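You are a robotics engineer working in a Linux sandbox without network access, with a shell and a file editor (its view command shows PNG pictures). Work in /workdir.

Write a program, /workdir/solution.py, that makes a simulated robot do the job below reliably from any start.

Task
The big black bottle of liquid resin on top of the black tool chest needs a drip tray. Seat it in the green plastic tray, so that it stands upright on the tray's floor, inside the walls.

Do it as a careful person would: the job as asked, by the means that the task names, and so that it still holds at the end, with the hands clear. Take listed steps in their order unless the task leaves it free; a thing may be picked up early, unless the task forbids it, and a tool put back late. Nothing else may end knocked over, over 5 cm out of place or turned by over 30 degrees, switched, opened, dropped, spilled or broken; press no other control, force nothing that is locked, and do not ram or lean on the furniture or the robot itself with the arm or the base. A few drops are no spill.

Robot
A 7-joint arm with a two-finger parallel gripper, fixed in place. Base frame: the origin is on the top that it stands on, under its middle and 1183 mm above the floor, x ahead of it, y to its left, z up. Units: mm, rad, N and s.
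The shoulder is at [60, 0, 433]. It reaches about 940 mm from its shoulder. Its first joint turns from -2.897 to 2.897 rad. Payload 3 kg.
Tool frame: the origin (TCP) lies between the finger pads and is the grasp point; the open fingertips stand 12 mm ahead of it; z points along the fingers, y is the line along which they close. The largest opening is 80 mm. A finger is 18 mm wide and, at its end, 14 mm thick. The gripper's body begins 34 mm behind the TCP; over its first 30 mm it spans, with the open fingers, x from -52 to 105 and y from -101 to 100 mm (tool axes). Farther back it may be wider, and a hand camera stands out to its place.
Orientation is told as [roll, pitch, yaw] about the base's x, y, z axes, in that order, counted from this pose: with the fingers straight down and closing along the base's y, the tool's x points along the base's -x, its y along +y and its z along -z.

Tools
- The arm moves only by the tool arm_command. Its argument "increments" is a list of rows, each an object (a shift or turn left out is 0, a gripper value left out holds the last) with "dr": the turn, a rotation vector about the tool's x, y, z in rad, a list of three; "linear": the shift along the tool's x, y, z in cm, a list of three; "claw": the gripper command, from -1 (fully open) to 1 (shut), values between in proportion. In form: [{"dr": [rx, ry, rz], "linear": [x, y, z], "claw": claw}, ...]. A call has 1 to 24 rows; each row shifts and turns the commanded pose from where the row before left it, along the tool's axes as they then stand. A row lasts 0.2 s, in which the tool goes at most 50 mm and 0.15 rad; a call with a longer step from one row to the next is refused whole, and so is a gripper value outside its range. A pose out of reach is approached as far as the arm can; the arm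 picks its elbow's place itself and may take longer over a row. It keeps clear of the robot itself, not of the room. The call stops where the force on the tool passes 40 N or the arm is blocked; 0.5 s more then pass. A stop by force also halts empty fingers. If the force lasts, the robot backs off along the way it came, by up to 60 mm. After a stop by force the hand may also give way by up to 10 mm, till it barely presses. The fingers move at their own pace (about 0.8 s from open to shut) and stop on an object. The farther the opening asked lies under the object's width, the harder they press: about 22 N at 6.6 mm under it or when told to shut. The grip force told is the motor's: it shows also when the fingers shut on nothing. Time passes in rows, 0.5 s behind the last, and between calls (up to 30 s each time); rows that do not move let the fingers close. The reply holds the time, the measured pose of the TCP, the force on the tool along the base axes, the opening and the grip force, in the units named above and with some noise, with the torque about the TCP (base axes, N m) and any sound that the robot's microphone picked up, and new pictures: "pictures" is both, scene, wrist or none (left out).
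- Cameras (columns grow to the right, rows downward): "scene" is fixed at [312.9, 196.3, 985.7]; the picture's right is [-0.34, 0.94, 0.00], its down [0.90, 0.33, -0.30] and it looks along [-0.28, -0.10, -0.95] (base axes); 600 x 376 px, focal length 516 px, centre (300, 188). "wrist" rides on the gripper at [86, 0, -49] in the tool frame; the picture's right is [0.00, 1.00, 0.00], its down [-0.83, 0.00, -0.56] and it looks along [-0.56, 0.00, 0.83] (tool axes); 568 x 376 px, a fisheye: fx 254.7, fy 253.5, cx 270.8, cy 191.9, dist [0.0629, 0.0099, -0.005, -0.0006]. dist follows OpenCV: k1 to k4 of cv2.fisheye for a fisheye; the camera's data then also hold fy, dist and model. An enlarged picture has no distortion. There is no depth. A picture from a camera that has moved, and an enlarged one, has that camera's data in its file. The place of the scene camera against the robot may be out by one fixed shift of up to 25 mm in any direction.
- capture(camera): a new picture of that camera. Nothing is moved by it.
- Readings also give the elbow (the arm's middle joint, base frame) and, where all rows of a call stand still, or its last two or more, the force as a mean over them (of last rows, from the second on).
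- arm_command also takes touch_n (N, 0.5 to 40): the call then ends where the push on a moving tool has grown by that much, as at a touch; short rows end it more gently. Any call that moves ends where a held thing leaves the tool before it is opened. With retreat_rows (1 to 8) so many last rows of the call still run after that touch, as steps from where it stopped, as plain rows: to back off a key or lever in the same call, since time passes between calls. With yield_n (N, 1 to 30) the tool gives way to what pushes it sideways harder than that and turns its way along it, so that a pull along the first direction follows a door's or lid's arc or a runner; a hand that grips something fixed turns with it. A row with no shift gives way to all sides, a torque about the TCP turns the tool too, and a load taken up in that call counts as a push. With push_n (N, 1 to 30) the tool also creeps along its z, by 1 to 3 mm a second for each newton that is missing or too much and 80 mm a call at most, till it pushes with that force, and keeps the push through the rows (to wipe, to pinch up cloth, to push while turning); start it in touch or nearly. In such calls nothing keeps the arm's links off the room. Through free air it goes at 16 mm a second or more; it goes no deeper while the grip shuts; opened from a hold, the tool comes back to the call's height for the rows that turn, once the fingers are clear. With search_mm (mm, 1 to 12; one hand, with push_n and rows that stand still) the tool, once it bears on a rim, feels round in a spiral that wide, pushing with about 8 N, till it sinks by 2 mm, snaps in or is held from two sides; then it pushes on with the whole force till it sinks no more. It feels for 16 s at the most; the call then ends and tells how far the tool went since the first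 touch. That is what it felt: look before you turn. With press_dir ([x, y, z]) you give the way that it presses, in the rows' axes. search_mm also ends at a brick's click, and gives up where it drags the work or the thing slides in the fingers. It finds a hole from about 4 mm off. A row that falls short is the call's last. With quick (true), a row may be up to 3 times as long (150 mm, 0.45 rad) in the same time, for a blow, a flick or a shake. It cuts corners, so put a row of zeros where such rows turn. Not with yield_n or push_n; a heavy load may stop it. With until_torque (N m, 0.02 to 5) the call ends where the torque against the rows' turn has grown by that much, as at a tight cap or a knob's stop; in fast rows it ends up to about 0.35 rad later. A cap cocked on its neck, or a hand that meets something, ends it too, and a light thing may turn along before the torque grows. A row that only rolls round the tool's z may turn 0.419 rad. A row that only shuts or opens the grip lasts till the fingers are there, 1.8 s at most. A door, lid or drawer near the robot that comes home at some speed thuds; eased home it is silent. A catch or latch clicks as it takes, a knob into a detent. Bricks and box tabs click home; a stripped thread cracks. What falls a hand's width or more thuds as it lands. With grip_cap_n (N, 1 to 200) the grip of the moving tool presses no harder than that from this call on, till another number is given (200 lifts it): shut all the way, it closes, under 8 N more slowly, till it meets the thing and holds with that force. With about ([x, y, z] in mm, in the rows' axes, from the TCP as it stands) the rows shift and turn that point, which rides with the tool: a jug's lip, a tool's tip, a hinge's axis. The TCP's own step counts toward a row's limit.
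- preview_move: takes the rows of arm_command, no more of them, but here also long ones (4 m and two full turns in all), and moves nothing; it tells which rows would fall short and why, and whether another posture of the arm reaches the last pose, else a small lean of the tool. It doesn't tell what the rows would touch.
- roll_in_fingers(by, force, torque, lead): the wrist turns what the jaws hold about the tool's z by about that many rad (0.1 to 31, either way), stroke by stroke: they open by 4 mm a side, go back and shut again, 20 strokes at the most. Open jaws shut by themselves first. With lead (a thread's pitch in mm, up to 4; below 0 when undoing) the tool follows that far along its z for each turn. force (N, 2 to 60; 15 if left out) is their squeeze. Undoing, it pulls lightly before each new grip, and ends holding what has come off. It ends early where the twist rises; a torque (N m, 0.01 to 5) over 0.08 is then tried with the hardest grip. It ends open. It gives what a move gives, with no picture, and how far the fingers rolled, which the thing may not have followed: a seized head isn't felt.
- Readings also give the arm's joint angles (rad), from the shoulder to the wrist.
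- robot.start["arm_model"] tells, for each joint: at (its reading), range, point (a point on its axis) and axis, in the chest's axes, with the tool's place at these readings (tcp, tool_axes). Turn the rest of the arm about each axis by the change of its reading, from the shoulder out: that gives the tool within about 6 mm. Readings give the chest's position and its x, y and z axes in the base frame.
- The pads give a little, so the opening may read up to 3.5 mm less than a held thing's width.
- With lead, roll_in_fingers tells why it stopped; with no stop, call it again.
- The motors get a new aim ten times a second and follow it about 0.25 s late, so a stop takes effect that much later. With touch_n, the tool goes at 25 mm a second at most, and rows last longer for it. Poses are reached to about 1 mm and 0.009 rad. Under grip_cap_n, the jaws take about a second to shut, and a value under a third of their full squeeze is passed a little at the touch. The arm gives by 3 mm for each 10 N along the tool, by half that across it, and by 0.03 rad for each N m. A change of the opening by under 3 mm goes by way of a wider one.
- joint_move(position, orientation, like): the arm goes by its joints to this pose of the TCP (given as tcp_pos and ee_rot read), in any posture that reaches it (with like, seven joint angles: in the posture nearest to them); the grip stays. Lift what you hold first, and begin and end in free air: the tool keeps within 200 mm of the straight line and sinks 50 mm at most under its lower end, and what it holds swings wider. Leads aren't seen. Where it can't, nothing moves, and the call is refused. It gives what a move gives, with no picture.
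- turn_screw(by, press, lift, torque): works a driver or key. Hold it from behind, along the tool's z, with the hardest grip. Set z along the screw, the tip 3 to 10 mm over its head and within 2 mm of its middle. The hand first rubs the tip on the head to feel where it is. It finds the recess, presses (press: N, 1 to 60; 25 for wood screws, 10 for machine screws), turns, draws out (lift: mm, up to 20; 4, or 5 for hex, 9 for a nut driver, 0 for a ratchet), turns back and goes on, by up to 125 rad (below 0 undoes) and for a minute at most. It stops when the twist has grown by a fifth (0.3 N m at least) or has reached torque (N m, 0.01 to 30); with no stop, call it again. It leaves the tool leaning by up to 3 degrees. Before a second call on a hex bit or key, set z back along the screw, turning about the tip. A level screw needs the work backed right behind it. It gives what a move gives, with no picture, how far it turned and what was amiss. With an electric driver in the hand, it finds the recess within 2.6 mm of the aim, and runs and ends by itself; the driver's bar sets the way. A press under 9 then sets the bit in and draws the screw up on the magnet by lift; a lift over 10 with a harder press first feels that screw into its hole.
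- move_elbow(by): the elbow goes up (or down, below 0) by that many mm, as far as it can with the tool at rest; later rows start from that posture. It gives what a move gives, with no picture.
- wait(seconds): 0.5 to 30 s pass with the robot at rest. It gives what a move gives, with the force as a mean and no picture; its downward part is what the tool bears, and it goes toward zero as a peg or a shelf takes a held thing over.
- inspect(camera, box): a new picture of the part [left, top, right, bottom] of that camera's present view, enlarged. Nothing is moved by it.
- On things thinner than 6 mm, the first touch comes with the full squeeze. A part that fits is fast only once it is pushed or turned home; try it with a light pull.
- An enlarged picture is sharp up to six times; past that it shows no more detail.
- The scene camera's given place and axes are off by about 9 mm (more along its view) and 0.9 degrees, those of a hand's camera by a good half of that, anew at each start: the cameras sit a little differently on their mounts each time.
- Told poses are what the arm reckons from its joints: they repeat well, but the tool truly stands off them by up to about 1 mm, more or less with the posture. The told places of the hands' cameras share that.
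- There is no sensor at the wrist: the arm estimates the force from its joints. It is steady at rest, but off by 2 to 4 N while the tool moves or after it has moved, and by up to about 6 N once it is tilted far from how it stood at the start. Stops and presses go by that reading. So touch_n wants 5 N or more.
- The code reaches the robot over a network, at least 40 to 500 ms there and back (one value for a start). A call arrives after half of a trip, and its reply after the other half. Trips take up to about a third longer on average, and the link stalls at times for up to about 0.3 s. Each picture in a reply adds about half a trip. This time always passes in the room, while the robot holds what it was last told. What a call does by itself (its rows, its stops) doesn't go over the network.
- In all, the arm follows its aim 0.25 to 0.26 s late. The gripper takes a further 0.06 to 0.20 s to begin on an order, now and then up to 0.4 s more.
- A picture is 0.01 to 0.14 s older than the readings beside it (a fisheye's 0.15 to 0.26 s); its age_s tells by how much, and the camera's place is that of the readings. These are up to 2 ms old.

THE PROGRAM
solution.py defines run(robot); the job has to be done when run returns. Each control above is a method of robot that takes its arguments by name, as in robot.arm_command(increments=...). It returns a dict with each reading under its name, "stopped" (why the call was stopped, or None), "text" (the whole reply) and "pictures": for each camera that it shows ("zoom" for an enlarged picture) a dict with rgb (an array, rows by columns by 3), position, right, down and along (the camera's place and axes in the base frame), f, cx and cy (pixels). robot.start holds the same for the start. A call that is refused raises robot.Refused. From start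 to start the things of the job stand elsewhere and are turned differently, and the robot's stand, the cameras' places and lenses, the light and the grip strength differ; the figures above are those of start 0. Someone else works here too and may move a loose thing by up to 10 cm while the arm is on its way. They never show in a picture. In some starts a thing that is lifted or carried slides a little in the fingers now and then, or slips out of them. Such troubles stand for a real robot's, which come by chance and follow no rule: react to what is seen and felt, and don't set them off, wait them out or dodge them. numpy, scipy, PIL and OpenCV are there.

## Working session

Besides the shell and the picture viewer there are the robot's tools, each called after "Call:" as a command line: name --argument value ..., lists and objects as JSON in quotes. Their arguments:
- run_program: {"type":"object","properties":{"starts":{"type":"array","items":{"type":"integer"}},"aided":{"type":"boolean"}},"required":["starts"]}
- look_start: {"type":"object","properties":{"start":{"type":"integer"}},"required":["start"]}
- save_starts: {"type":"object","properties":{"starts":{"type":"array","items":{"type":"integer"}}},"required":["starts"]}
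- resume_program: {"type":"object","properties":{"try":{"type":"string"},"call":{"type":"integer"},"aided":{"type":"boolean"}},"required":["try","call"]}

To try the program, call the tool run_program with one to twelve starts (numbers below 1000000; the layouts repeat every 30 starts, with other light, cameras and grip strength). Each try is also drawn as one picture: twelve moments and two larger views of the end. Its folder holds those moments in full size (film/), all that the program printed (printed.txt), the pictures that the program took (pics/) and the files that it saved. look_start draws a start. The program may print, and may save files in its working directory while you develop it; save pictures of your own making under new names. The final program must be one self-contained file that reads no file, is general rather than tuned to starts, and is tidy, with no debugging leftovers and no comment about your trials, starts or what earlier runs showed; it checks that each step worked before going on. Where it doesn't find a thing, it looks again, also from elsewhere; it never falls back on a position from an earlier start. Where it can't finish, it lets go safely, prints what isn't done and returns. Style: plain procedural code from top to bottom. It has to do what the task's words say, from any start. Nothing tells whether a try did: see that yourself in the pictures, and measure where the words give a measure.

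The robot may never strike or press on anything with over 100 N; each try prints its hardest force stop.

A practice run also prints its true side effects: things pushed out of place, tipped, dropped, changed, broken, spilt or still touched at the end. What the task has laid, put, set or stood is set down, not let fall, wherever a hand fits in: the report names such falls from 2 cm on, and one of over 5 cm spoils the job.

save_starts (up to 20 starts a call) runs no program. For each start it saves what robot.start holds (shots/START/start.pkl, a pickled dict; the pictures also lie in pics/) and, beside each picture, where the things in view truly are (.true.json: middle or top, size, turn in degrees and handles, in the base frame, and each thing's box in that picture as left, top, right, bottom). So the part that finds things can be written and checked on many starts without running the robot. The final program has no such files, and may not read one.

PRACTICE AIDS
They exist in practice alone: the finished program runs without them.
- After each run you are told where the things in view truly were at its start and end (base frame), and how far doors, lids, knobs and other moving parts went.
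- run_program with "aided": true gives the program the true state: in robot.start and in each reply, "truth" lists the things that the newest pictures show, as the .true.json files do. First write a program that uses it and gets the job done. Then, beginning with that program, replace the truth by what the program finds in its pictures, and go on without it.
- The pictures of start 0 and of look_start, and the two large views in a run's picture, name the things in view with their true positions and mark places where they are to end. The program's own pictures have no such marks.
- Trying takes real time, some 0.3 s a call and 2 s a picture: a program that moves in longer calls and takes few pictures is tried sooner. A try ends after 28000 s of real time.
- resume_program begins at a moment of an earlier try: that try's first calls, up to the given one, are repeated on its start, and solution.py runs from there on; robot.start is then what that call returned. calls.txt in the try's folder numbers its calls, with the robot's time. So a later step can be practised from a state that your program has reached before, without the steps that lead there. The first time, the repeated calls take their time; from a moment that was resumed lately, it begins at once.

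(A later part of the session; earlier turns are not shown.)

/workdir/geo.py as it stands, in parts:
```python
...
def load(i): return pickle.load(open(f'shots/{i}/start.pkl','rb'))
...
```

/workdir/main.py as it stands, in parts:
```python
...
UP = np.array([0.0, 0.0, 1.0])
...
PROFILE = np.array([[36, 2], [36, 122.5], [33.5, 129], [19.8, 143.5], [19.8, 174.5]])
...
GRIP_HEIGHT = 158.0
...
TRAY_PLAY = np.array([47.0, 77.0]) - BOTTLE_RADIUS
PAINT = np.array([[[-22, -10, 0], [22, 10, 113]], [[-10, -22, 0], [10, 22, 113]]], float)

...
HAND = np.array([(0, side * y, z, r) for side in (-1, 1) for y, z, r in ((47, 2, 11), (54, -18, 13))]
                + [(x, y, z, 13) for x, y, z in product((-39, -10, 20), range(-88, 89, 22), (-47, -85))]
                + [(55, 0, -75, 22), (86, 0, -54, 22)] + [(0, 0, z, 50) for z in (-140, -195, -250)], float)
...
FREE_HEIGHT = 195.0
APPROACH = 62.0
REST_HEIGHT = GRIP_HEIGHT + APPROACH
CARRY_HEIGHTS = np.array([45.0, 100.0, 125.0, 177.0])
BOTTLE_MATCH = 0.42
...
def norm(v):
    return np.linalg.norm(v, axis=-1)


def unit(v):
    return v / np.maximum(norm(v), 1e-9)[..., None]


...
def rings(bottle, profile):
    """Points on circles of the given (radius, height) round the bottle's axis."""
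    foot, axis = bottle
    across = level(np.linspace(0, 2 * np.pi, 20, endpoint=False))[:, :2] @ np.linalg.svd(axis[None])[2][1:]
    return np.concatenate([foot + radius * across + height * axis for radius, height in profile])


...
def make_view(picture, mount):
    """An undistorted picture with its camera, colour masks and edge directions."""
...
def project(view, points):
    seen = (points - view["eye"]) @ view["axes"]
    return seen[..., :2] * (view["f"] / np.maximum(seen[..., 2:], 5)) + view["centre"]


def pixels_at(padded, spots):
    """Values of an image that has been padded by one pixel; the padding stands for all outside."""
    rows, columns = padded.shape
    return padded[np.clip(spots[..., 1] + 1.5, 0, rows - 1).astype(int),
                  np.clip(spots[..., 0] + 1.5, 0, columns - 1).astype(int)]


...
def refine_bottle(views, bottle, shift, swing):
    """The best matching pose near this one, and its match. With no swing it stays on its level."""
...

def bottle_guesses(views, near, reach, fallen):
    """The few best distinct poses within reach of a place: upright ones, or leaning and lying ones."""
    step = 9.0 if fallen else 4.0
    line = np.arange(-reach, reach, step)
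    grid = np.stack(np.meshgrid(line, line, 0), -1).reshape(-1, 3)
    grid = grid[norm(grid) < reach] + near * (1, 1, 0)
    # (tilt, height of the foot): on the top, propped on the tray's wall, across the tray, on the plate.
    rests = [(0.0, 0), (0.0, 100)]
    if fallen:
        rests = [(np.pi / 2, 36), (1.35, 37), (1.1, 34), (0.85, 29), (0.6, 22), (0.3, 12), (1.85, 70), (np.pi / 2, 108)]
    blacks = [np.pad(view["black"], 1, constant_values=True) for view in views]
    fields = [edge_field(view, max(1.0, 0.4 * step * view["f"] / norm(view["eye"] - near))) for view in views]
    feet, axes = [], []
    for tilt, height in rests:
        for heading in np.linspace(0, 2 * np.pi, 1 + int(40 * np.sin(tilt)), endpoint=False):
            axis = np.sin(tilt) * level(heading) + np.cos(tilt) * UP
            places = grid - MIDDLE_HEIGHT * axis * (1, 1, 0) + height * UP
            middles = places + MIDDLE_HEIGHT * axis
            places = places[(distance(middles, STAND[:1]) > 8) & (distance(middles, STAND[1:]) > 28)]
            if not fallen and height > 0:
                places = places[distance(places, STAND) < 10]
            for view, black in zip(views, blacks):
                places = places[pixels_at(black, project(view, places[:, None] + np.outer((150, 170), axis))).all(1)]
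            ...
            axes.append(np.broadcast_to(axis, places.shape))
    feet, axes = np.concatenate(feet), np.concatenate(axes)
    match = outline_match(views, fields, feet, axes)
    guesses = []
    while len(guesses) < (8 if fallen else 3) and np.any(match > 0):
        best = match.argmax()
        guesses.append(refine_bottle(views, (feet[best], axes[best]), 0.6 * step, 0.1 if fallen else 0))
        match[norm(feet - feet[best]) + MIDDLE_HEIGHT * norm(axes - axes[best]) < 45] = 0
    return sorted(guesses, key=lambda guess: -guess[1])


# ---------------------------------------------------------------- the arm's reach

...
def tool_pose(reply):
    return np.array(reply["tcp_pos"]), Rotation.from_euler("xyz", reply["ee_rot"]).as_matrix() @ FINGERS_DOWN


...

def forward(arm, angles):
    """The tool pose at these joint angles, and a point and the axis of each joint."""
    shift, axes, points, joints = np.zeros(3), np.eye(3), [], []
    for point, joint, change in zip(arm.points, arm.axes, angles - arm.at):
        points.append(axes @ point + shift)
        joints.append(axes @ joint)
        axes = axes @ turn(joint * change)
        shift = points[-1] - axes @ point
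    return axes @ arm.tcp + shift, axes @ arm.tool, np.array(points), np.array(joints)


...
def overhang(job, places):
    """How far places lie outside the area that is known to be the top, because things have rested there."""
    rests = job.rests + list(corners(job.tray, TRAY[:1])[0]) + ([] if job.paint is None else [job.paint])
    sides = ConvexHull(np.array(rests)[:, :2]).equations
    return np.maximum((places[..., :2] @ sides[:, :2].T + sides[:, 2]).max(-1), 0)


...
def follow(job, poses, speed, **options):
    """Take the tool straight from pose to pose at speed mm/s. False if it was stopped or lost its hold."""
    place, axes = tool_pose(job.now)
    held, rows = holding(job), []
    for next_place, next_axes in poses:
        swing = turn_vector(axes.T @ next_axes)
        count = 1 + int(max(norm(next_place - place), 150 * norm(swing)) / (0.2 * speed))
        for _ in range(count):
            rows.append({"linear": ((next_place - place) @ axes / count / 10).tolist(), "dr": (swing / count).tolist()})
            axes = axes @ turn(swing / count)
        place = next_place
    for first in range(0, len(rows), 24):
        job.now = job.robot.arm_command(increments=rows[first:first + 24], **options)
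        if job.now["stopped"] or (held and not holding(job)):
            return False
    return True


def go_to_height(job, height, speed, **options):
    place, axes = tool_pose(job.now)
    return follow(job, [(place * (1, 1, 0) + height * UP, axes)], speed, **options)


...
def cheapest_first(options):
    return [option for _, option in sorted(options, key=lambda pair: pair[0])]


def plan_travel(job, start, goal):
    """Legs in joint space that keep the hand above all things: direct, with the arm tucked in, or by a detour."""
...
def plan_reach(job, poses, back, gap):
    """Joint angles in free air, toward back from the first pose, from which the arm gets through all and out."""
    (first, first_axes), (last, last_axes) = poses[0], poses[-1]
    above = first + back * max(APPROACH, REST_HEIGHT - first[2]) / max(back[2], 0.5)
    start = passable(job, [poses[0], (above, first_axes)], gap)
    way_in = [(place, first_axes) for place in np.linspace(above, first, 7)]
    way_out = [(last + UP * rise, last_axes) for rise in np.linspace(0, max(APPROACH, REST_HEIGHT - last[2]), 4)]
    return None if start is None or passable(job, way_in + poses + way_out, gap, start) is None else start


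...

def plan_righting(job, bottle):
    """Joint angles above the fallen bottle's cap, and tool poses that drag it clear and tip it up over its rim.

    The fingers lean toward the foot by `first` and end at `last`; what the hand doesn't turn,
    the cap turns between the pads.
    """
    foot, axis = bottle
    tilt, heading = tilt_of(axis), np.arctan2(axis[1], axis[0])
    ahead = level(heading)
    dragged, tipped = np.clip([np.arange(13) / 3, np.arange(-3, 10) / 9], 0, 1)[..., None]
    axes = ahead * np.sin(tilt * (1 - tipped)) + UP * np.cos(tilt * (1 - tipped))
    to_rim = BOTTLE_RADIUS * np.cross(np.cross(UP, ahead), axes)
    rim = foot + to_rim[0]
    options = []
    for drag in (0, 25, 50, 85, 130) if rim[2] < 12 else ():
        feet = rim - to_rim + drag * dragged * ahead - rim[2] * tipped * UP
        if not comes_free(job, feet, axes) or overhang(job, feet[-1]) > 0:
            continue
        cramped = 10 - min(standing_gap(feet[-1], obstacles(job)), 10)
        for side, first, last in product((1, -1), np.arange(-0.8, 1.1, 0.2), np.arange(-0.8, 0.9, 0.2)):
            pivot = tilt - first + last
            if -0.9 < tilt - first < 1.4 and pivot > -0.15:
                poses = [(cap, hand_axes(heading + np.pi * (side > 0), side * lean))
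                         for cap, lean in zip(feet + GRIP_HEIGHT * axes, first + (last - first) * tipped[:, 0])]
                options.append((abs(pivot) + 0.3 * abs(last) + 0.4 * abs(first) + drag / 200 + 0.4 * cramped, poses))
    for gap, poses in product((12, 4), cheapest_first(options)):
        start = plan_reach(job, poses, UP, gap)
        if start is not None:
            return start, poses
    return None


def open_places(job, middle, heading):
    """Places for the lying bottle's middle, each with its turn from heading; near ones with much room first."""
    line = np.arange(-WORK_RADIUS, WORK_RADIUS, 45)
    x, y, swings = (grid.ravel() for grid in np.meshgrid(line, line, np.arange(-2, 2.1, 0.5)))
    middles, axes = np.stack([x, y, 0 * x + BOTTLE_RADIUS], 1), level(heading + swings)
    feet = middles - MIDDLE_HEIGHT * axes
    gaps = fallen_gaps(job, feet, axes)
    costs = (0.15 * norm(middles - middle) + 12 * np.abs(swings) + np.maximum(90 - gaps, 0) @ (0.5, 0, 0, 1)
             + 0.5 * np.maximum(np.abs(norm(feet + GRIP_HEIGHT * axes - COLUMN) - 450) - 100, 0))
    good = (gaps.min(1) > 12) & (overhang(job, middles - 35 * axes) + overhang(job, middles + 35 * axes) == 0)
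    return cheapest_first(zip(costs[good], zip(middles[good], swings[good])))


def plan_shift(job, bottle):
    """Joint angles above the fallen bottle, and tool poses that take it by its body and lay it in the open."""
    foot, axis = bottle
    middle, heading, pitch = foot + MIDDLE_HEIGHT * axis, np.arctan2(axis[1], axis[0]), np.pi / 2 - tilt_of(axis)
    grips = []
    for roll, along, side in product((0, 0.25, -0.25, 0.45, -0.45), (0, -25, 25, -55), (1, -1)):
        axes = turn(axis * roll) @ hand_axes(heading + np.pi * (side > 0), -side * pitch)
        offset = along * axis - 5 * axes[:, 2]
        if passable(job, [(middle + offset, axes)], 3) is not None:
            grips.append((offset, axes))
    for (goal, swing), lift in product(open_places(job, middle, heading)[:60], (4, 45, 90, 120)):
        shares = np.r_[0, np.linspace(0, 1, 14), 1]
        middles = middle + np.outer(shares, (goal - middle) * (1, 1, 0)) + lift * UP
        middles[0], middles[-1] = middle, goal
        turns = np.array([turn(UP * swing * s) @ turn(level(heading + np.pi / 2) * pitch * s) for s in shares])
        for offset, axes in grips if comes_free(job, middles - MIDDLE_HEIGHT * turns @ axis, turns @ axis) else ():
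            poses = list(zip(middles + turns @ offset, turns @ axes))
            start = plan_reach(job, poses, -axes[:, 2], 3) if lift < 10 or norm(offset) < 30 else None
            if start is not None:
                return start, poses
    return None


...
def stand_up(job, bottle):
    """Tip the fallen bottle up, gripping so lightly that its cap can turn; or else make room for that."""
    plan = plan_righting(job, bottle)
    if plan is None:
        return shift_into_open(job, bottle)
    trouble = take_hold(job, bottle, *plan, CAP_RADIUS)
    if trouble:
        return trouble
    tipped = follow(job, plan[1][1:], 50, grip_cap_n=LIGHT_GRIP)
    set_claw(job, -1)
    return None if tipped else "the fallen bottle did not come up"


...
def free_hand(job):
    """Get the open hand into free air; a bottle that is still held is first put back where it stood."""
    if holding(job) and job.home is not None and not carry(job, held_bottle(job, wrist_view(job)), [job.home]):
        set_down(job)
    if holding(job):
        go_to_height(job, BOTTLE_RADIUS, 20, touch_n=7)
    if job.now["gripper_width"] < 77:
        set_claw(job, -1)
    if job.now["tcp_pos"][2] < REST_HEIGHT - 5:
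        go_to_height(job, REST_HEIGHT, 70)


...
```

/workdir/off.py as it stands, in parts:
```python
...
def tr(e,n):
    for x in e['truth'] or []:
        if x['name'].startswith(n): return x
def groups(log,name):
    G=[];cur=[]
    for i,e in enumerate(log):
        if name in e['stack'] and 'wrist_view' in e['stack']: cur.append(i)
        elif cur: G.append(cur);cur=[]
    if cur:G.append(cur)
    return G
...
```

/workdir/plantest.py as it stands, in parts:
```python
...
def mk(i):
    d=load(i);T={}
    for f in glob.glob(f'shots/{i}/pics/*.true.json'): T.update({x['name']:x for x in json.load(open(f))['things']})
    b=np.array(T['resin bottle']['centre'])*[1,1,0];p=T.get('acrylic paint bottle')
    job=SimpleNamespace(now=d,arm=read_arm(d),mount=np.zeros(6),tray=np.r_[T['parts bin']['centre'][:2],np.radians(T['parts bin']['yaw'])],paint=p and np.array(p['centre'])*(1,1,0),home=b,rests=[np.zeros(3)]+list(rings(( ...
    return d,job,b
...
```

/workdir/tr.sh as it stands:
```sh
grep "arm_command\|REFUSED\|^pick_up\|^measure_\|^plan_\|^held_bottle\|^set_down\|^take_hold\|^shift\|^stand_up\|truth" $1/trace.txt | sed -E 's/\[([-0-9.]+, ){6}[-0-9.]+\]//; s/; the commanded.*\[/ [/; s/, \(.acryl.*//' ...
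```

```bash
cd /workdir && python3 - <<'E'
s=open('main.py').read()
def rep(a,b,n=1):
    global s
    assert s.count(a)==n,(a,s.count(a))
    s=s.replace(a,b)
rep('''    # (tilt, height of the foot): on the top, propped on the tray's wall, across the tray, on the plate.
    rests = [(0.0, 0), (0.0, 100)]
    if fallen:
        rests = [(np.pi / 2, 36), (1.35, 37), (1.1, 34), (0.85, 29), (0.6, 22), (0.3, 12), (1.85, 70), (np.pi / 2, 108)]
''','')
rep("    for tilt, height in rests:\n","    for tilt, height in FALLEN_RESTS if fallen else UPRIGHT_RESTS:\n")
rep('''PAINT = np.array(''','''# How the bottle can rest, as (tilt, height of its foot): standing on the top or the robot's plate;
# after a fall lying, propped on the tray's wall, or on top of the tray.
UPRIGHT_RESTS = [(0, 0), (0, 100)]
FALLEN_RESTS = [(1.57, 36), (1.35, 37), (1.1, 34), (0.85, 29), (0.6, 22), (0.3, 12), (1.85, 70), (1.57, 108), (0, 75)]
PAINT = np.array(''')
rep('''def bottle_guesses(''','''def believable(views, bottle):
    """False for a pose that is sunk into the top, or that takes the tray's outline for the bottle's."""
    body = bottle[0] + np.outer((85, 100, 115), bottle[1])
    green = [pixels_at(np.pad(view["green"], 1), project(view, body)).mean() for view in views]
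    return rings(bottle, PROFILE)[:, 2].min() > -15 and min(green) < 0.5


def bottle_guesses(''')
rep('''    return sorted(guesses, key=lambda guess: -guess[1])


# ---''','''    return sorted((guess for guess in guesses if believable(views, guess[0])), key=lambda guess: -guess[1])


# ---''')
rep('''    """Places for the lying bottle's middle, each with its turn from heading; near ones with much room first."""''',
'''    """Places for the lying bottle's middle, each with its turn from heading, at which it can be stood up."""''')
rep('''    return cheapest_first(zip(costs[good], zip(middles[good], swings[good])))
''','''    for k in cheapest_first(zip(costs[good], np.flatnonzero(good)))[:40]:
        if plan_righting(job, (feet[k], axes[k]), [12]):
            yield middles[k], swings[k]
''')
rep("def plan_righting(job, bottle):","def plan_righting(job, bottle, gaps):")
rep("for gap, poses in product((12, 4), cheapest_first(options)):","for gap, poses in product(gaps, cheapest_first(options)):")
rep("plan = plan_righting(job, bottle)\n","plan = plan_righting(job, bottle, [12, 3])\n")
rep('''    for (goal, swing), lift in product(open_places(job, middle, heading)[:60], (4, 45, 90, 120)):
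''','''    moves = ((goal, swing, lift) for goal, swing in open_places(job, middle, heading) for lift in (4, 45, 90, 120))
    for goal, swing, lift in moves if grips else ():
''')
open('main.py','w').write(s)
E
cat > t.py <<'E'
from plantest import *
d,job,b=mk(13)
job.tray=np.array([58,-522,np.radians(167)])
for bt in [(np.array([6.68,-375.89,34.25]),unit(np.array([0.26,0.96,0.03]))),(np.array([93.35,-278.86,39.49]),unit(np.array([-0.99,-0.16,-0.03])))]:
    job.rests+= [p for p in rings(bt,PROFILE[:2]) if p[2]<6]
    t=time.time();p=plan_shift(job,bt);print(time.time()-t, p and (p[1][-1][0],p[1][-1][1][:,0],p[1][0][1][:,0]))
d,job,b=mk(28)
q=np.array([0.55, 0.972, -1.354, 2.953, 0.569, 0.611, 1.602])
g=np.array([-1.96,-0.37,-0.01,2.8,-0.07,0.91,-1.53])
t=time.time();L=plan_travel(job,q,g);print(L,time.time()-t)
for a,c in L: print([forward(job.arm,x)[0].astype(int) for x in np.linspace(a,c,5)])
E
python3 t.py
```

```text
1.477928876876831 (array([  14.76, -301.21,   40.84]), array([-0.98,  0.19,  0.  ]), array([-0.26, -0.96, -0.03]))
3.2498016357421875 (array([ -29.8 , -256.22,   40.84]), array([ 0.99,  0.16, -0.  ]), array([0.99, 0.16, 0.03]))
[(array([ 0.55,  0.97, -1.35,  2.95,  0.57,  0.61,  1.6 ]), array([-0.71, -0.07, -1.22,  2.32,  0.27,  0.35, -0.45])), (array([-0.71, -0.07, -1.22,  2.32,  0.27,  0.35, -0.45]), array([-1.96, -0.37, -0.01,  2.8 , -0.07,  0.91, -1.53]))] 0.09861993789672852
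[array([  25, -287,  218]), array([  58, -335,  189]), array([  61, -417,  211]), array([  -4, -509,  289]), array([-153, -553,  417])]
[array([-153, -553,  417]), array([-121, -499,  372]), array([ -93, -438,  345]), array([ -75, -370,  323]), array([ -71, -293,  300])]
```

```bash
cd /workdir && python3 - <<'E'
s=open('main.py').read()
def rep(a,b,n=1):
    global s
    assert s.count(a)==n,(a,s.count(a))
    s=s.replace(a,b)
rep("def plan_righting(job, bottle, gaps):","def plan_righting(job, bottle, gap):")
rep("for gap, poses in product(gaps, cheapest_first(options)):","for poses in cheapest_first(options):")
rep("plan = plan_righting(job, bottle, [12, 3])\n","plan = plan_righting(job, bottle, 12) or plan_righting(job, bottle, 2)\n")
rep("plan_righting(job, (feet[k], axes[k]), [12])","plan_righting(job, (feet[k], axes[k]), 12)")
rep("overhang(job, feet[-1]) > 0:","overhang(job, feet[-1]) > 2 * (12 - gap):")
rep('''def forward(arm, angles):''','''def rest_height(axes):
    """The height of the TCP at which a hand with these axes is above all things."""
    return max(GRIP_HEIGHT + APPROACH, FREE_HEIGHT + (HAND[:, 3] - HAND[:, :3] @ axes[2]).max())


def forward(arm, angles):''')
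rep("REST_HEIGHT = GRIP_HEIGHT + APPROACH\n","")
rep("REST_HEIGHT - first[2]","rest_height(first_axes) - first[2]")
rep('''    way_out = [(last + UP * rise, last_axes) for rise in np.linspace(0, max(APPROACH, REST_HEIGHT - last[2]), 4)]
''','''    rise = max(APPROACH, rest_height(last_axes) - last[2])
    way_out = [(place, last_axes) for place in np.linspace(last, last + rise * UP, 4)]
''')
rep('''    if job.now["tcp_pos"][2] < REST_HEIGHT - 5:
        go_to_height(job, REST_HEIGHT, 70)
''','''    place, axes = tool_pose(job.now)
    if place[2] < rest_height(axes) - 5:
        go_to_height(job, rest_height(axes), 70)
''')
open('main.py','w').write(s)
E
grep -n REST_HEIGHT main.py; cat > t2.py <<'E'
from off import *
import time
from multiprocessing import Pool
def one(d):
    out=[]
    try: log=pickle.load(open(d+'/log.pkl','rb'))
    except Exception: return out
    for g in groups(log,'measure_bottle')[:4]:
        t=tr(log[g[0]],'resin')
        if not t: continue
        c=np.array(t['centre'])
        if c[2]<0: c=np.array(tr(log[g[0]],'parts')['centre'])
        views=[make_view(log[i]['pic'],log[i]['mount']) for i in g[:2]]
        res=None
        for fallen in (False,True):
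            for b,_ in bottle_guesses(views,c,220,fallen)[:1]:
                b,m=refine_bottle(views,b,3,.06);res=(b,m)
            if res and res[1]>BOTTLE_MATCH: break
        out.append('%s %s tilt %s -> %s'%(d,t['centre'],t['tilt'],res and ('%.1f'%norm(res[0][0]+88*res[0][1]-c),'%.2f'%res[1],'low %.0f'%rings(res[0],PROFILE)[:,2].min())))
    return out
if __name__=='__main__':
  with Pool(4) as p:
    for o in p.imap(one,sorted(glob.glob(sys.argv[1]))): print('\n'.join(o))
E
nproc; OMP_NUM_THREADS=1 python3 t2.py 'runs/012*'
```

```text
2
runs/012_start10 [62.0, -250.0, 88.0] tilt 0 -> ('1.5', '0.68', 'low 1')
runs/012_start10 [176.0, -373.0, 36.0] tilt 90 -> ('3.6', '0.69', 'low -5')
runs/012_start10 [70.0, -340.0, 88.0] tilt 0 -> ('2.9', '0.71', 'low 0')
runs/012_start10 [47.0, -559.0, 90.0] tilt 0 -> ('2.0', '0.66', 'low 6')
runs/012_start11 [260.0, -11.0, 88.0] tilt 0 -> ('1.1', '0.74', 'low 1')
runs/012_start11 [345.0, -55.0, 36.0] tilt 90 -> ('1.6', '0.78', 'low 1')
runs/012_start11 [288.0, 24.0, 88.0] tilt 0 -> ('0.8', '0.75', 'low 1')
runs/012_start11 [393.0, 307.0, 90.0] tilt 0 -> ('1.6', '0.74', 'low 4')
runs/012_start13 [-2.0, -186.0, 88.0] tilt 0 -> ('3.6', '0.79', 'low 1')
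runs/012_start13 [29.0, -292.0, 36.0] tilt 90 -> ('1.5', '0.87', 'low -3')
runs/012_start13 [6.0, -294.0, 36.0] tilt 90 -> ('1.0', '0.62', 'low -1')
runs/012_start13 [3.0, -297.0, 36.0] tilt 90 -> ('3.1', '0.64', 'low 2')
runs/012_start19 [313.0, 63.0, 88.0] tilt 0 -> ('1.1', '0.71', 'low 2')
runs/012_start19 [428.0, 215.0, 36.0] tilt 90 -> ('2.3', '0.82', 'low 2')
runs/012_start19 [387.0, 161.0, 36.0] tilt 90 -> ('1.4', '0.82', 'low -2')
runs/012_start19 [298.0, 78.0, 88.0] tilt 0 -> ('1.3', '0.76', 'low 3')
runs/012_start20 [314.0, -38.0, 88.0] tilt 0 -> ('1.7', '0.70', 'low 3')
runs/012_start20 [624.0, -554.0, -1147.0] tilt 90 -> ('56.8', '0.34', 'low -9')
runs/012_start20 [624.0, -554.0, -1147.0] tilt 90 -> ('128.1', '0.39', 'low 70')
runs/012_start20 [624.0, -554.0, -1147.0] tilt 90 -> ('61.3', '0.42', 'low 20')
runs/012_start24 [13.0, -243.0, 88.0] tilt 0 -> ('0.7', '0.70', 'low 2')
runs/012_start24 [120.0, -242.0, 36.0] tilt 90 -> ('2.4', '0.66', 'low 1')
runs/012_start24 [119.0, -300.0, 36.0] tilt 90 -> ('0.8', '0.74', 'low -0')
runs/012_start24 [184.0, -299.0, 36.0] tilt 90 -> ('2.2', '0.74', 'low -3')
runs/012_start25 [56.0, -226.0, 88.0] tilt 0 -> ('2.4', '0.73', 'low 2')
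runs/012_start25 [372.0, -189.0, 162.0] tilt 0 -> ('0.8', '0.81', 'low 76')
runs/012_start25 [372.0, -189.0, 162.0] tilt 0 -> ('1.1', '0.78', 'low 77')
runs/012_start25 [372.0, -189.0, 162.0] tilt 0 -> ('1.4', '0.69', 'low 76')
runs/012_start26 [286.0, 126.0, 88.0] tilt 0 -> ('0.6', '0.66', 'low 2')
runs/012_start26 [243.0, 133.0, 36.0] tilt 90 -> ('2.3', '0.64', 'low -1')
runs/012_start26 [281.0, 208.0, 36.0] tilt 90 -> ('1.1', '0.61', 'low -1')
runs/012_start26 [299.0, 137.0, 88.0] tilt 0 -> ('3.9', '0.63', 'low -1')
runs/012_start27 [232.0, 133.0, 88.0] tilt 0 -> ('1.2', '0.69', 'low 3')
runs/012_start27 [225.0, 123.0, 88.0] tilt 0 -> ('1.0', '0.71', 'low 2')
runs/012_start27 [420.0, 387.0, 89.0] tilt 9 -> ('2.5', '0.62', 'low -2')
runs/012_start27 [601.0, 575.0, -1146.0] tilt 92 -> ('1209.5', '0.29', 'low -4')
runs/012_start28 [33.0, -182.0, 88.0] tilt 0 -> ('1.8', '0.76', 'low 3')
runs/012_start28 [-98.0, -288.0, 36.0] tilt 90 -> ('2.4', '0.79', 'low 2')
runs/012_start29 [289.0, 88.0, 88.0] tilt 0 -> ('2.8', '0.73', 'low -0')
runs/012_start7 [243.0, 43.0, 88.0] tilt 0 -> ('2.2', '0.79', 'low 1')
runs/012_start7 [370.0, 199.0, 36.0] tilt 90 -> ('1.5', '0.79', 'low -2')
runs/012_start7 [371.0, 205.0, 88.0] tilt 0 -> ('2.5', '0.68', 'low 2')
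runs/012_start7 [522.0, 136.0, 90.0] tilt 0 -> ('1.9', '0.70', 'low 3')
```

```bash
cd /workdir && python3 -c "import main" && cat runs/012_start27/printed.txt | head -4; sh tr.sh runs/012_start27 190 | grep -v "measure_tray" | sed -n 3,42p; cat runs/00[5-8]*/trace.txt | grep "^refine_bottle (view[0-9]*,view[0-9]*).* 3 0.06" | sed -E 's/.*\),([0-9.]+)\).*/\1/' | sort -n | head -30 | tr '\n' ' '
```

```text
Setback: the bottle slipped out while it was lifted
Setback: drill rim
Not done, the bottle is not seated in the tray: the green tray wasn't found again.
plan_pick  [230.87 133.35   0.  ] -> ([ 0.66 -0.24  0.    2.96 -0.    0.93 -0.  ],(([230.87 133.35 158.  ],z[-0.38 -0.29 -0.88]))) [0.2s]
  > arm_command 13 32.7 [231.1, 133.3, 157.5] [0.9, -0.6, -1.4] 80.0 0.2   []
  > arm_command 3 35.3 [231.0, 133.1, 157.3] [-0.5, 0.6, -1.0] 39.8 43.5   []
take_hold  ([230.87 133.35   0.  ],[0. 0. 1.]) [ 0.66 -0.24  0.    2.96 -0.    0.93 -0.  ] (([231.48 132.49 158.  ],z[-0.38 -0.29 -0.88])) 19.80 -> None [0.3s]
  > arm_command 4 37.1 [230.4, 132.8, 202.6] [-0.4, -0.9, -1.0] 0.0 34.2   []
pick_up  ([230.87 133.35   0.  ],[0. 0. 1.]) -> the bottle slipped out while it was lifted [0.5s]
  > arm_command 3 39.3 [230.6, 133.0, 203.1] [-0.2, -0.7, -1.2] 80.0 0.0   []
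  > arm_command 2 40.6 [230.7, 133.0, 219.6] [-0.5, 0.3, -0.9] 80.0 0.0   []
  truth [('resin', [225.0, 123.0, 88.0], -81.0, 0), ('parts', [316.0, 356.0, 38.0], -156.0, 0)
measure_bottle  [230.7 133.  219.6] -> ([224.64 123.34   0.  ],[0. 0. 1.]) [1.0s]
plan_pick  [224.64 123.34   0.  ] -> ([ 0.64 -0.27  0.    2.99 -0.    0.93 -0.  ],(([224.64 123.34 158.  ],z[-0.38 -0.29 -0.88]))) [0.3s]
  > arm_command 13 73.9 [224.3, 121.6, 158.3] [1.3, -1.1, -0.6] 80.0 0.1   []
  > arm_command 3 76.0 [224.1, 121.8, 158.2] [1.2, -0.4, -0.2] 39.8 44.7   []
take_hold  ([224.64 123.34   0.  ],[0. 0. 1.]) [ 0.64 -0.27  0.    2.99 -0.    0.93 -0.  ] (([224.36 122.59 158.  ],z[-0.38 -0.29 -0.88])) 19.80 -> None [0.3s]
  > arm_command 4 77.8 [224.6, 121.0, 203.5] [0.4, 0.5, -7.3] 39.8 43.6   []
pick_up  ([224.64 123.34   0.  ],[0. 0. 1.]) -> None [0.6s]
  > arm_command 22 83.3 [296.2, 292.7, 258.6] [0.2, -0.8, -5.5] 39.8 43.9   []
  > arm_command 3 85.2 [296.3, 292.5, 258.6] [0.4, -0.7, -1.1] 80.0 0.2   []
  truth [('resin', [420.0, 387.0, 89.0], -57.0, 9), ('parts', [410.0, 371.0, 38.0], -130.0, 9)
measure_bottle  [296.3 292.5 258.6] -> ([406.88 374.04   2.56],[0.13 0.13 0.98]) [1.0s]
plan_righting  ([406.88 374.04   2.56],[0.13 0.13 0.98]) -> ([ 0.82  0.32  0.    2.26 -0.    0.56  0.02],(([427.41 395.15 157.8 ],z[ 0.  0. -1.]),([427.41 395.15 157.8 ],z[ 0.  0. -1.]),([42
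  > arm_command 13 119.1 [425.9, 393.7, 157.5] [0.1, -0.3, 0.8] 80.0 0.0   []
  > arm_command 3 121.0 [425.9, 394.2, 157.5] [-0.2, -0.9, 0.3] 39.0 44.0   []
take_hold  ([406.88 374.04   2.56],[0.13 0.13 0.98]) [ 0.82  0.32  0.    2.26 -0.    0.56  0.02] (([426.71 394.52 157.8 ],z[ 0.  0. -1.]),([426.71 394.52 157.8 ],z[ 0.  0. -1.]),([426.71 394
  > arm_command 12 124.3 [406.7, 372.8, 160.9] [2.0, 2.6, 5.6] 39.0 9.0   []
  > arm_command 3 126.7 [406.7, 372.9, 160.6] [0.3, 0.4, 1.1] 80.0 0.0   ['heard: thud']
stand_up  ([406.88 374.04   2.56],[0.13 0.13 0.98]) -> None [0.3s]
  > arm_command 5 128.6 [406.1, 372.5, 217.2] [-0.1, -1.1, -1.6] 80.0 0.1   []
  truth [('resin', [601.0, 575.0, -1146.0], -53.0, 92), ('parts', [538.0, 534.0, -1133.0], 44.0, 90)
measure_bottle  [406.1 372.5 217.2] -> None [9.7s]
measure_bottle  [406.88 374.04   2.56] -> None [9.6s]
measure_bottle  [257.67 471.24  55.39] -> ([264.48 519.74 134.92],[-0.72 -0.68 -0.14]) [9.6s]
  truth [('resin', [601.0, 575.0, -1146.0], -53.0, 92), ('parts', [538.0, 534.0, -1133.0], 44.0, 90)]
0.18 0.18 0.19 0.19 0.19 0.22 0.22 0.22 0.22 0.22 0.23 0.28 0.35 0.38 0.39 0.39 0.39 0.45 0.46 0.48 0.51 0.53 0.53 0.53 0.58 0.59 0.59 0.59 0.59 0.60 
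```

View /workdir/runs/012_start27/film.png

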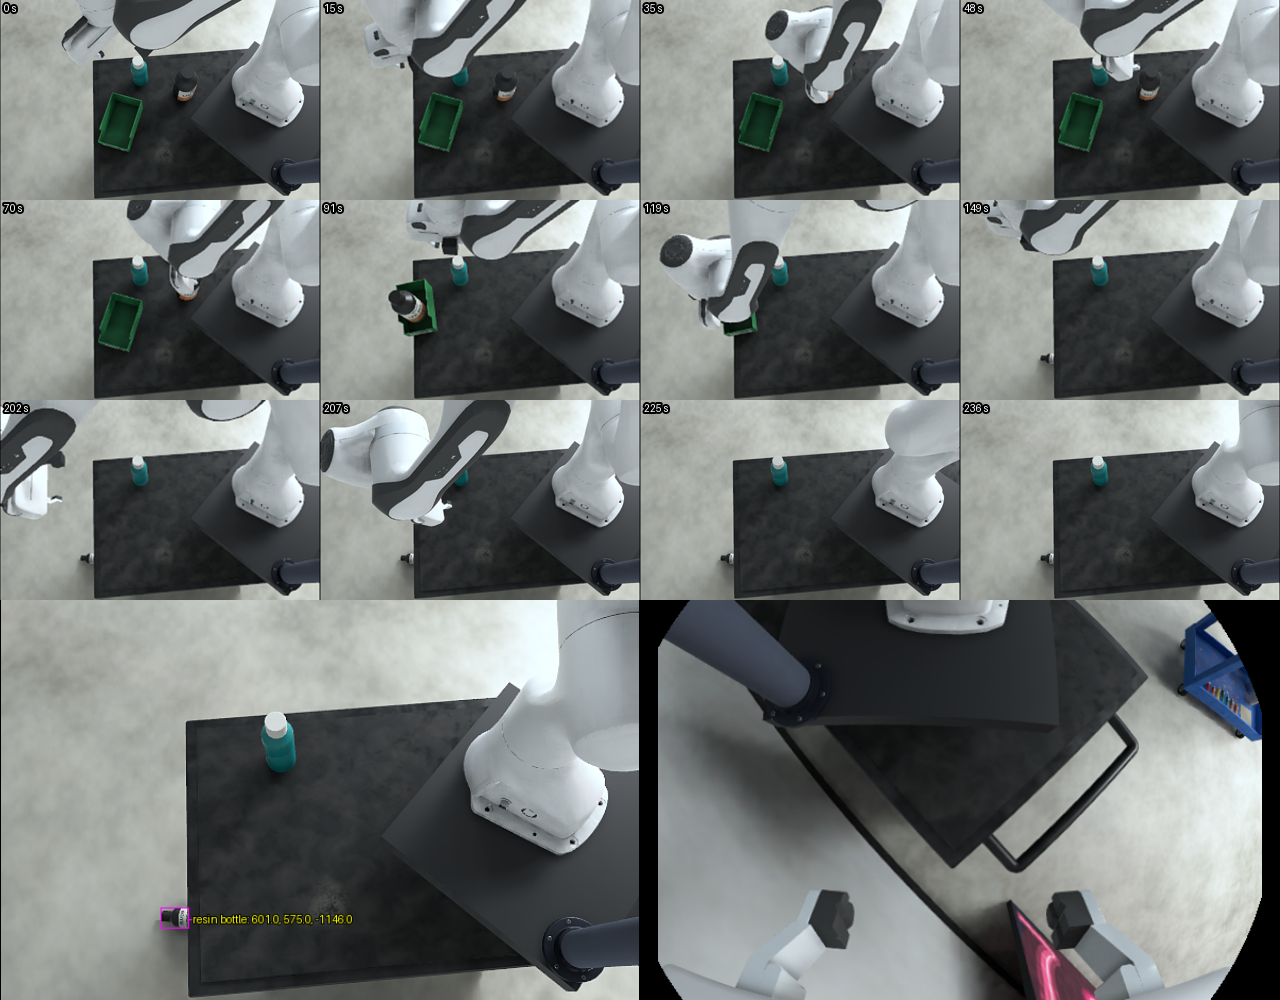

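```bash
cd /workdir && cat main.py harness.py > solution.py
```

```text
(no output)
```

Call:
run_program --starts '[34,45,52,59,32,39,30,31,33,35,36,37]' --aided true

```text
start 34: the program ran to its end; ended at 111 s after 57 calls; force stops 0; side effects: none; picture: runs/013_start34/film.png
truly, at the start (base frame, mm): resin bottle middle [26.0, -178.0, 88.0], turned -87.0 degrees; parts bin middle [178.0, -167.0, 38.0], turned 149.0 degrees
truly, at the end (base frame, mm): resin bottle middle [169.0, -186.0, 90.0], turned -44.0 degrees; parts bin middle [178.0, -167.0, 38.0], turned 149.0 degrees; acrylic paint bottle middle [-20.0, -473.0, 75.0], turned -71.0 degrees
truly, parts that move: tool chest sixth drawer slides from 0 (shut) to 360 (open) mm: 0 at the start, 0 to 0 on the way, 0 at the end
The bottle stands in the tray.

start 45: the program ran to its end; ended at 99 s after 44 calls; force stops 0; side effects: none; picture: runs/013_start45/film.png
truly, at the start (base frame, mm): resin bottle middle [-264.0, 23.0, 88.0], turned 111.0 degrees; parts bin middle [361.0, 210.0, 38.0], turned -165.0 degrees
truly, at the end (base frame, mm): resin bottle middle [357.0, 214.0, 90.0], turned -29.0 degrees; parts bin middle [361.0, 210.0, 38.0], turned -165.0 degrees; acrylic paint bottle middle [239.0, -82.0, 75.0], turned 19.0 degrees
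truly, parts that move: tool chest sixth drawer slides from 0 (shut) to 360 (open) mm: 0 at the start, 0 to 0 on the way, 0 at the end
The bottle stands in the tray.

start 52: the program ran to its end; ended at 75 s after 35 calls; force stops 0; side effects: none; picture: runs/013_start52/film.png
truly, at the start (base frame, mm): resin bottle middle [17.0, -355.0, 88.0], turned -82.0 degrees; parts bin middle [193.0, -149.0, 38.0], turned -86.0 degrees
truly, at the end (base frame, mm): resin bottle middle [202.0, -149.0, 90.0], turned -31.0 degrees; parts bin middle [193.0, -149.0, 38.0], turned -86.0 degrees; acrylic paint bottle middle [-132.0, -375.0, 75.0], turned -71.0 degrees
truly, parts that move: tool chest sixth drawer slides from 0 (shut) to 360 (open) mm: 0 at the start, 0 to 0 on the way, 0 at the end
The bottle stands in the tray.

start 59: the program ran to its end; ended at 72 s after 35 calls; force stops 0; side effects: none; picture: runs/013_start59/film.png
truly, at the start (base frame, mm): resin bottle middle [289.0, 88.0, 88.0], turned 67.0 degrees; parts bin middle [201.0, 284.0, 38.0], turned -70.0 degrees; acrylic paint bottle middle [314.0, 198.0, 75.0], turned 64.0 degrees
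truly, at the end (base frame, mm): resin bottle middle [205.0, 285.0, 90.0], turned 114.0 degrees; parts bin middle [201.0, 284.0, 38.0], turned -70.0 degrees; acrylic paint bottle middle [314.0, 198.0, 75.0], turned 64.0 degrees
truly, parts that move: tool chest sixth drawer slides from 0 (shut) to 360 (open) mm: 0 at the start, 0 to 0 on the way, 0 at the end
The bottle stands in the tray.

start 32: the program ran to its end; ended at 66 s after 36 calls; force stops 0; side effects: none; picture: runs/013_start32/film.png
truly, at the start (base frame, mm): resin bottle middle [79.0, -225.0, 88.0], turned -154.0 degrees; parts bin middle [287.0, -143.0, 38.0], turned 52.0 degrees; acrylic paint bottle middle [134.0, -320.0, 75.0], turned -26.0 degrees
truly, at the end (base frame, mm): resin bottle middle [286.0, -146.0, 90.0], turned -109.0 degrees; parts bin middle [287.0, -143.0, 38.0], turned 52.0 degrees; acrylic paint bottle middle [134.0, -320.0, 75.0], turned -26.0 degrees
truly, parts that move: tool chest sixth drawer slides from 0 (shut) to 360 (open) mm: 0 at the start, 0 to 0 on the way, 0 at the end; tool chest fifth drawer slides from 0 (shut) to 360 (open) mm: 0 at the start, 0 to 0 on the way, 0 at the end
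The bottle stands in the tray.

start 39: the program ran to its end; ended at 71 s after 39 calls; force stops 0; side effects: none; picture: runs/013_start39/film.png
truly, at the start (base frame, mm): resin bottle middle [191.0, -128.0, 88.0], turned -159.0 degrees; parts bin middle [512.0, 114.0, 38.0], turned -30.0 degrees; acrylic paint bottle middle [473.0, -180.0, 75.0], turned 19.0 degrees
truly, at the end (base frame, mm): resin bottle middle [511.0, 111.0, 90.0], turned -101.0 degrees; parts bin middle [512.0, 114.0, 38.0], turned -30.0 degrees; acrylic paint bottle middle [473.0, -180.0, 75.0], turned 19.0 degrees
truly, parts that move: tool chest sixth drawer slides from 0 (shut) to 360 (open) mm: 0 at the start, 0 to 0 on the way, 0 at the end
The bottle stands in the tray.

start 30: the program ran to its end; ended at 76 s after 39 calls; force stops 0; side effects: none; picture: runs/013_start30/film.png
truly, at the start (base frame, mm): resin bottle middle [300.0, 27.0, 88.0], turned 135.0 degrees; parts bin middle [134.0, 290.0, 38.0], turned 31.0 degrees; acrylic paint bottle middle [455.0, 269.0, 75.0], turned 64.0 degrees
truly, at the end (base frame, mm): resin bottle middle [133.0, 290.0, 90.0], turned -156.0 degrees; parts bin middle [134.0, 290.0, 38.0], turned 31.0 degrees; acrylic paint bottle middle [455.0, 269.0, 75.0], turned 64.0 degrees
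truly, parts that move: tool chest sixth drawer slides from 0 (shut) to 360 (open) mm: 0 at the start, 0 to 0 on the way, 0 at the end; tool chest fifth drawer slides from 0 (shut) to 360 (open) mm: 0 at the start, 0 to 0 on the way, 0 at the end
The bottle stands in the tray.

start 31: the program ran to its end; ended at 75 s after 36 calls; force stops 0; side effects: none; picture: runs/013_start31/film.png
truly, at the start (base frame, mm): resin bottle middle [236.0, 156.0, 88.0], turned 70.0 degrees; parts bin middle [337.0, 354.0, 38.0], turned 82.0 degrees; acrylic paint bottle middle [614.0, 286.0, 75.0], turned 64.0 degrees
truly, at the end (base frame, mm): resin bottle middle [337.0, 352.0, 90.0], turned 80.0 degrees; parts bin middle [337.0, 354.0, 38.0], turned 82.0 degrees; acrylic paint bottle middle [614.0, 286.0, 75.0], turned 64.0 degrees
The bottle stands in the tray.

start 33: the program ran to its end; ended at 113 s after 61 calls; force stops 0; side effects: none; picture: runs/013_start33/film.png
truly, at the start (base frame, mm): resin bottle middle [85.0, -240.0, 88.0], turned 135.0 degrees; parts bin middle [480.0, -36.0, 38.0], turned 107.0 degrees; acrylic paint bottle middle [498.0, -232.0, 75.0], turned 19.0 degrees
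truly, at the end (base frame, mm): resin bottle middle [479.0, -32.0, 90.0], turned -144.0 degrees; parts bin middle [480.0, -36.0, 38.0], turned 107.0 degrees; acrylic paint bottle middle [498.0, -232.0, 75.0], turned 19.0 degrees
truly, parts that move: tool chest sixth drawer slides from 0 (shut) to 360 (open) mm: 0 at the start, 0 to 0 on the way, 0 at the end
Setback: the bottle slipped out while it was carried
The bottle stands in the tray.

start 35: the program ran to its end; ended at 83 s after 39 calls; force stops 0; side effects: none; picture: runs/013_start35/film.png
truly, at the start (base frame, mm): resin bottle middle [85.0, -209.0, 88.0], turned -128.0 degrees; parts bin middle [223.0, 284.0, 38.0], turned 138.0 degrees; acrylic paint bottle middle [409.0, 81.0, 75.0], turned 64.0 degrees
truly, at the end (base frame, mm): resin bottle middle [222.0, 283.0, 90.0], turned 15.0 degrees; parts bin middle [223.0, 284.0, 38.0], turned 138.0 degrees; acrylic paint bottle middle [409.0, 81.0, 75.0], turned 64.0 degrees
truly, parts that move: tool chest sixth drawer slides from 0 (shut) to 360 (open) mm: 0 at the start, 0 to 0 on the way, 0 at the end
The bottle stands in the tray.

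start 36: the program ran to its end; ended at 68 s after 36 calls; force stops 0; side effects: none; picture: runs/013_start36/film.png
truly, at the start (base frame, mm): resin bottle middle [282.0, -179.0, 88.0], turned -144.0 degrees; parts bin middle [341.0, 40.0, 38.0], turned 20.0 degrees; acrylic paint bottle middle [514.0, -232.0, 75.0], turned 19.0 degrees
truly, at the end (base frame, mm): resin bottle middle [340.0, 40.0, 90.0], turned -97.0 degrees; parts bin middle [341.0, 40.0, 38.0], turned 20.0 degrees; acrylic paint bottle middle [514.0, -232.0, 75.0], turned 19.0 degrees
truly, parts that move: tool chest sixth drawer slides from 0 (shut) to 360 (open) mm: 0 at the start, 0 to 0 on the way, 0 at the end
The bottle stands in the tray.

start 37: the program ran to its end; ended at 64 s after 36 calls; force stops 0; side effects: none; picture: runs/013_start37/film.png
truly, at the start (base frame, mm): resin bottle middle [243.0, 43.0, 88.0], turned 15.0 degrees; parts bin middle [517.0, 134.0, 38.0], turned -101.0 degrees; acrylic paint bottle middle [455.0, -82.0, 75.0], turned 19.0 degrees
truly, at the end (base frame, mm): resin bottle middle [517.0, 133.0, 90.0], turned 16.0 degrees; parts bin middle [517.0, 134.0, 38.0], turned -101.0 degrees; acrylic paint bottle middle [455.0, -82.0, 75.0], turned 19.0 degrees
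truly, parts that move: tool chest sixth drawer slides from 0 (shut) to 360 (open) mm: 0 at the start, 0 to 0 on the way, 0 at the end
The bottle stands in the tray.
```

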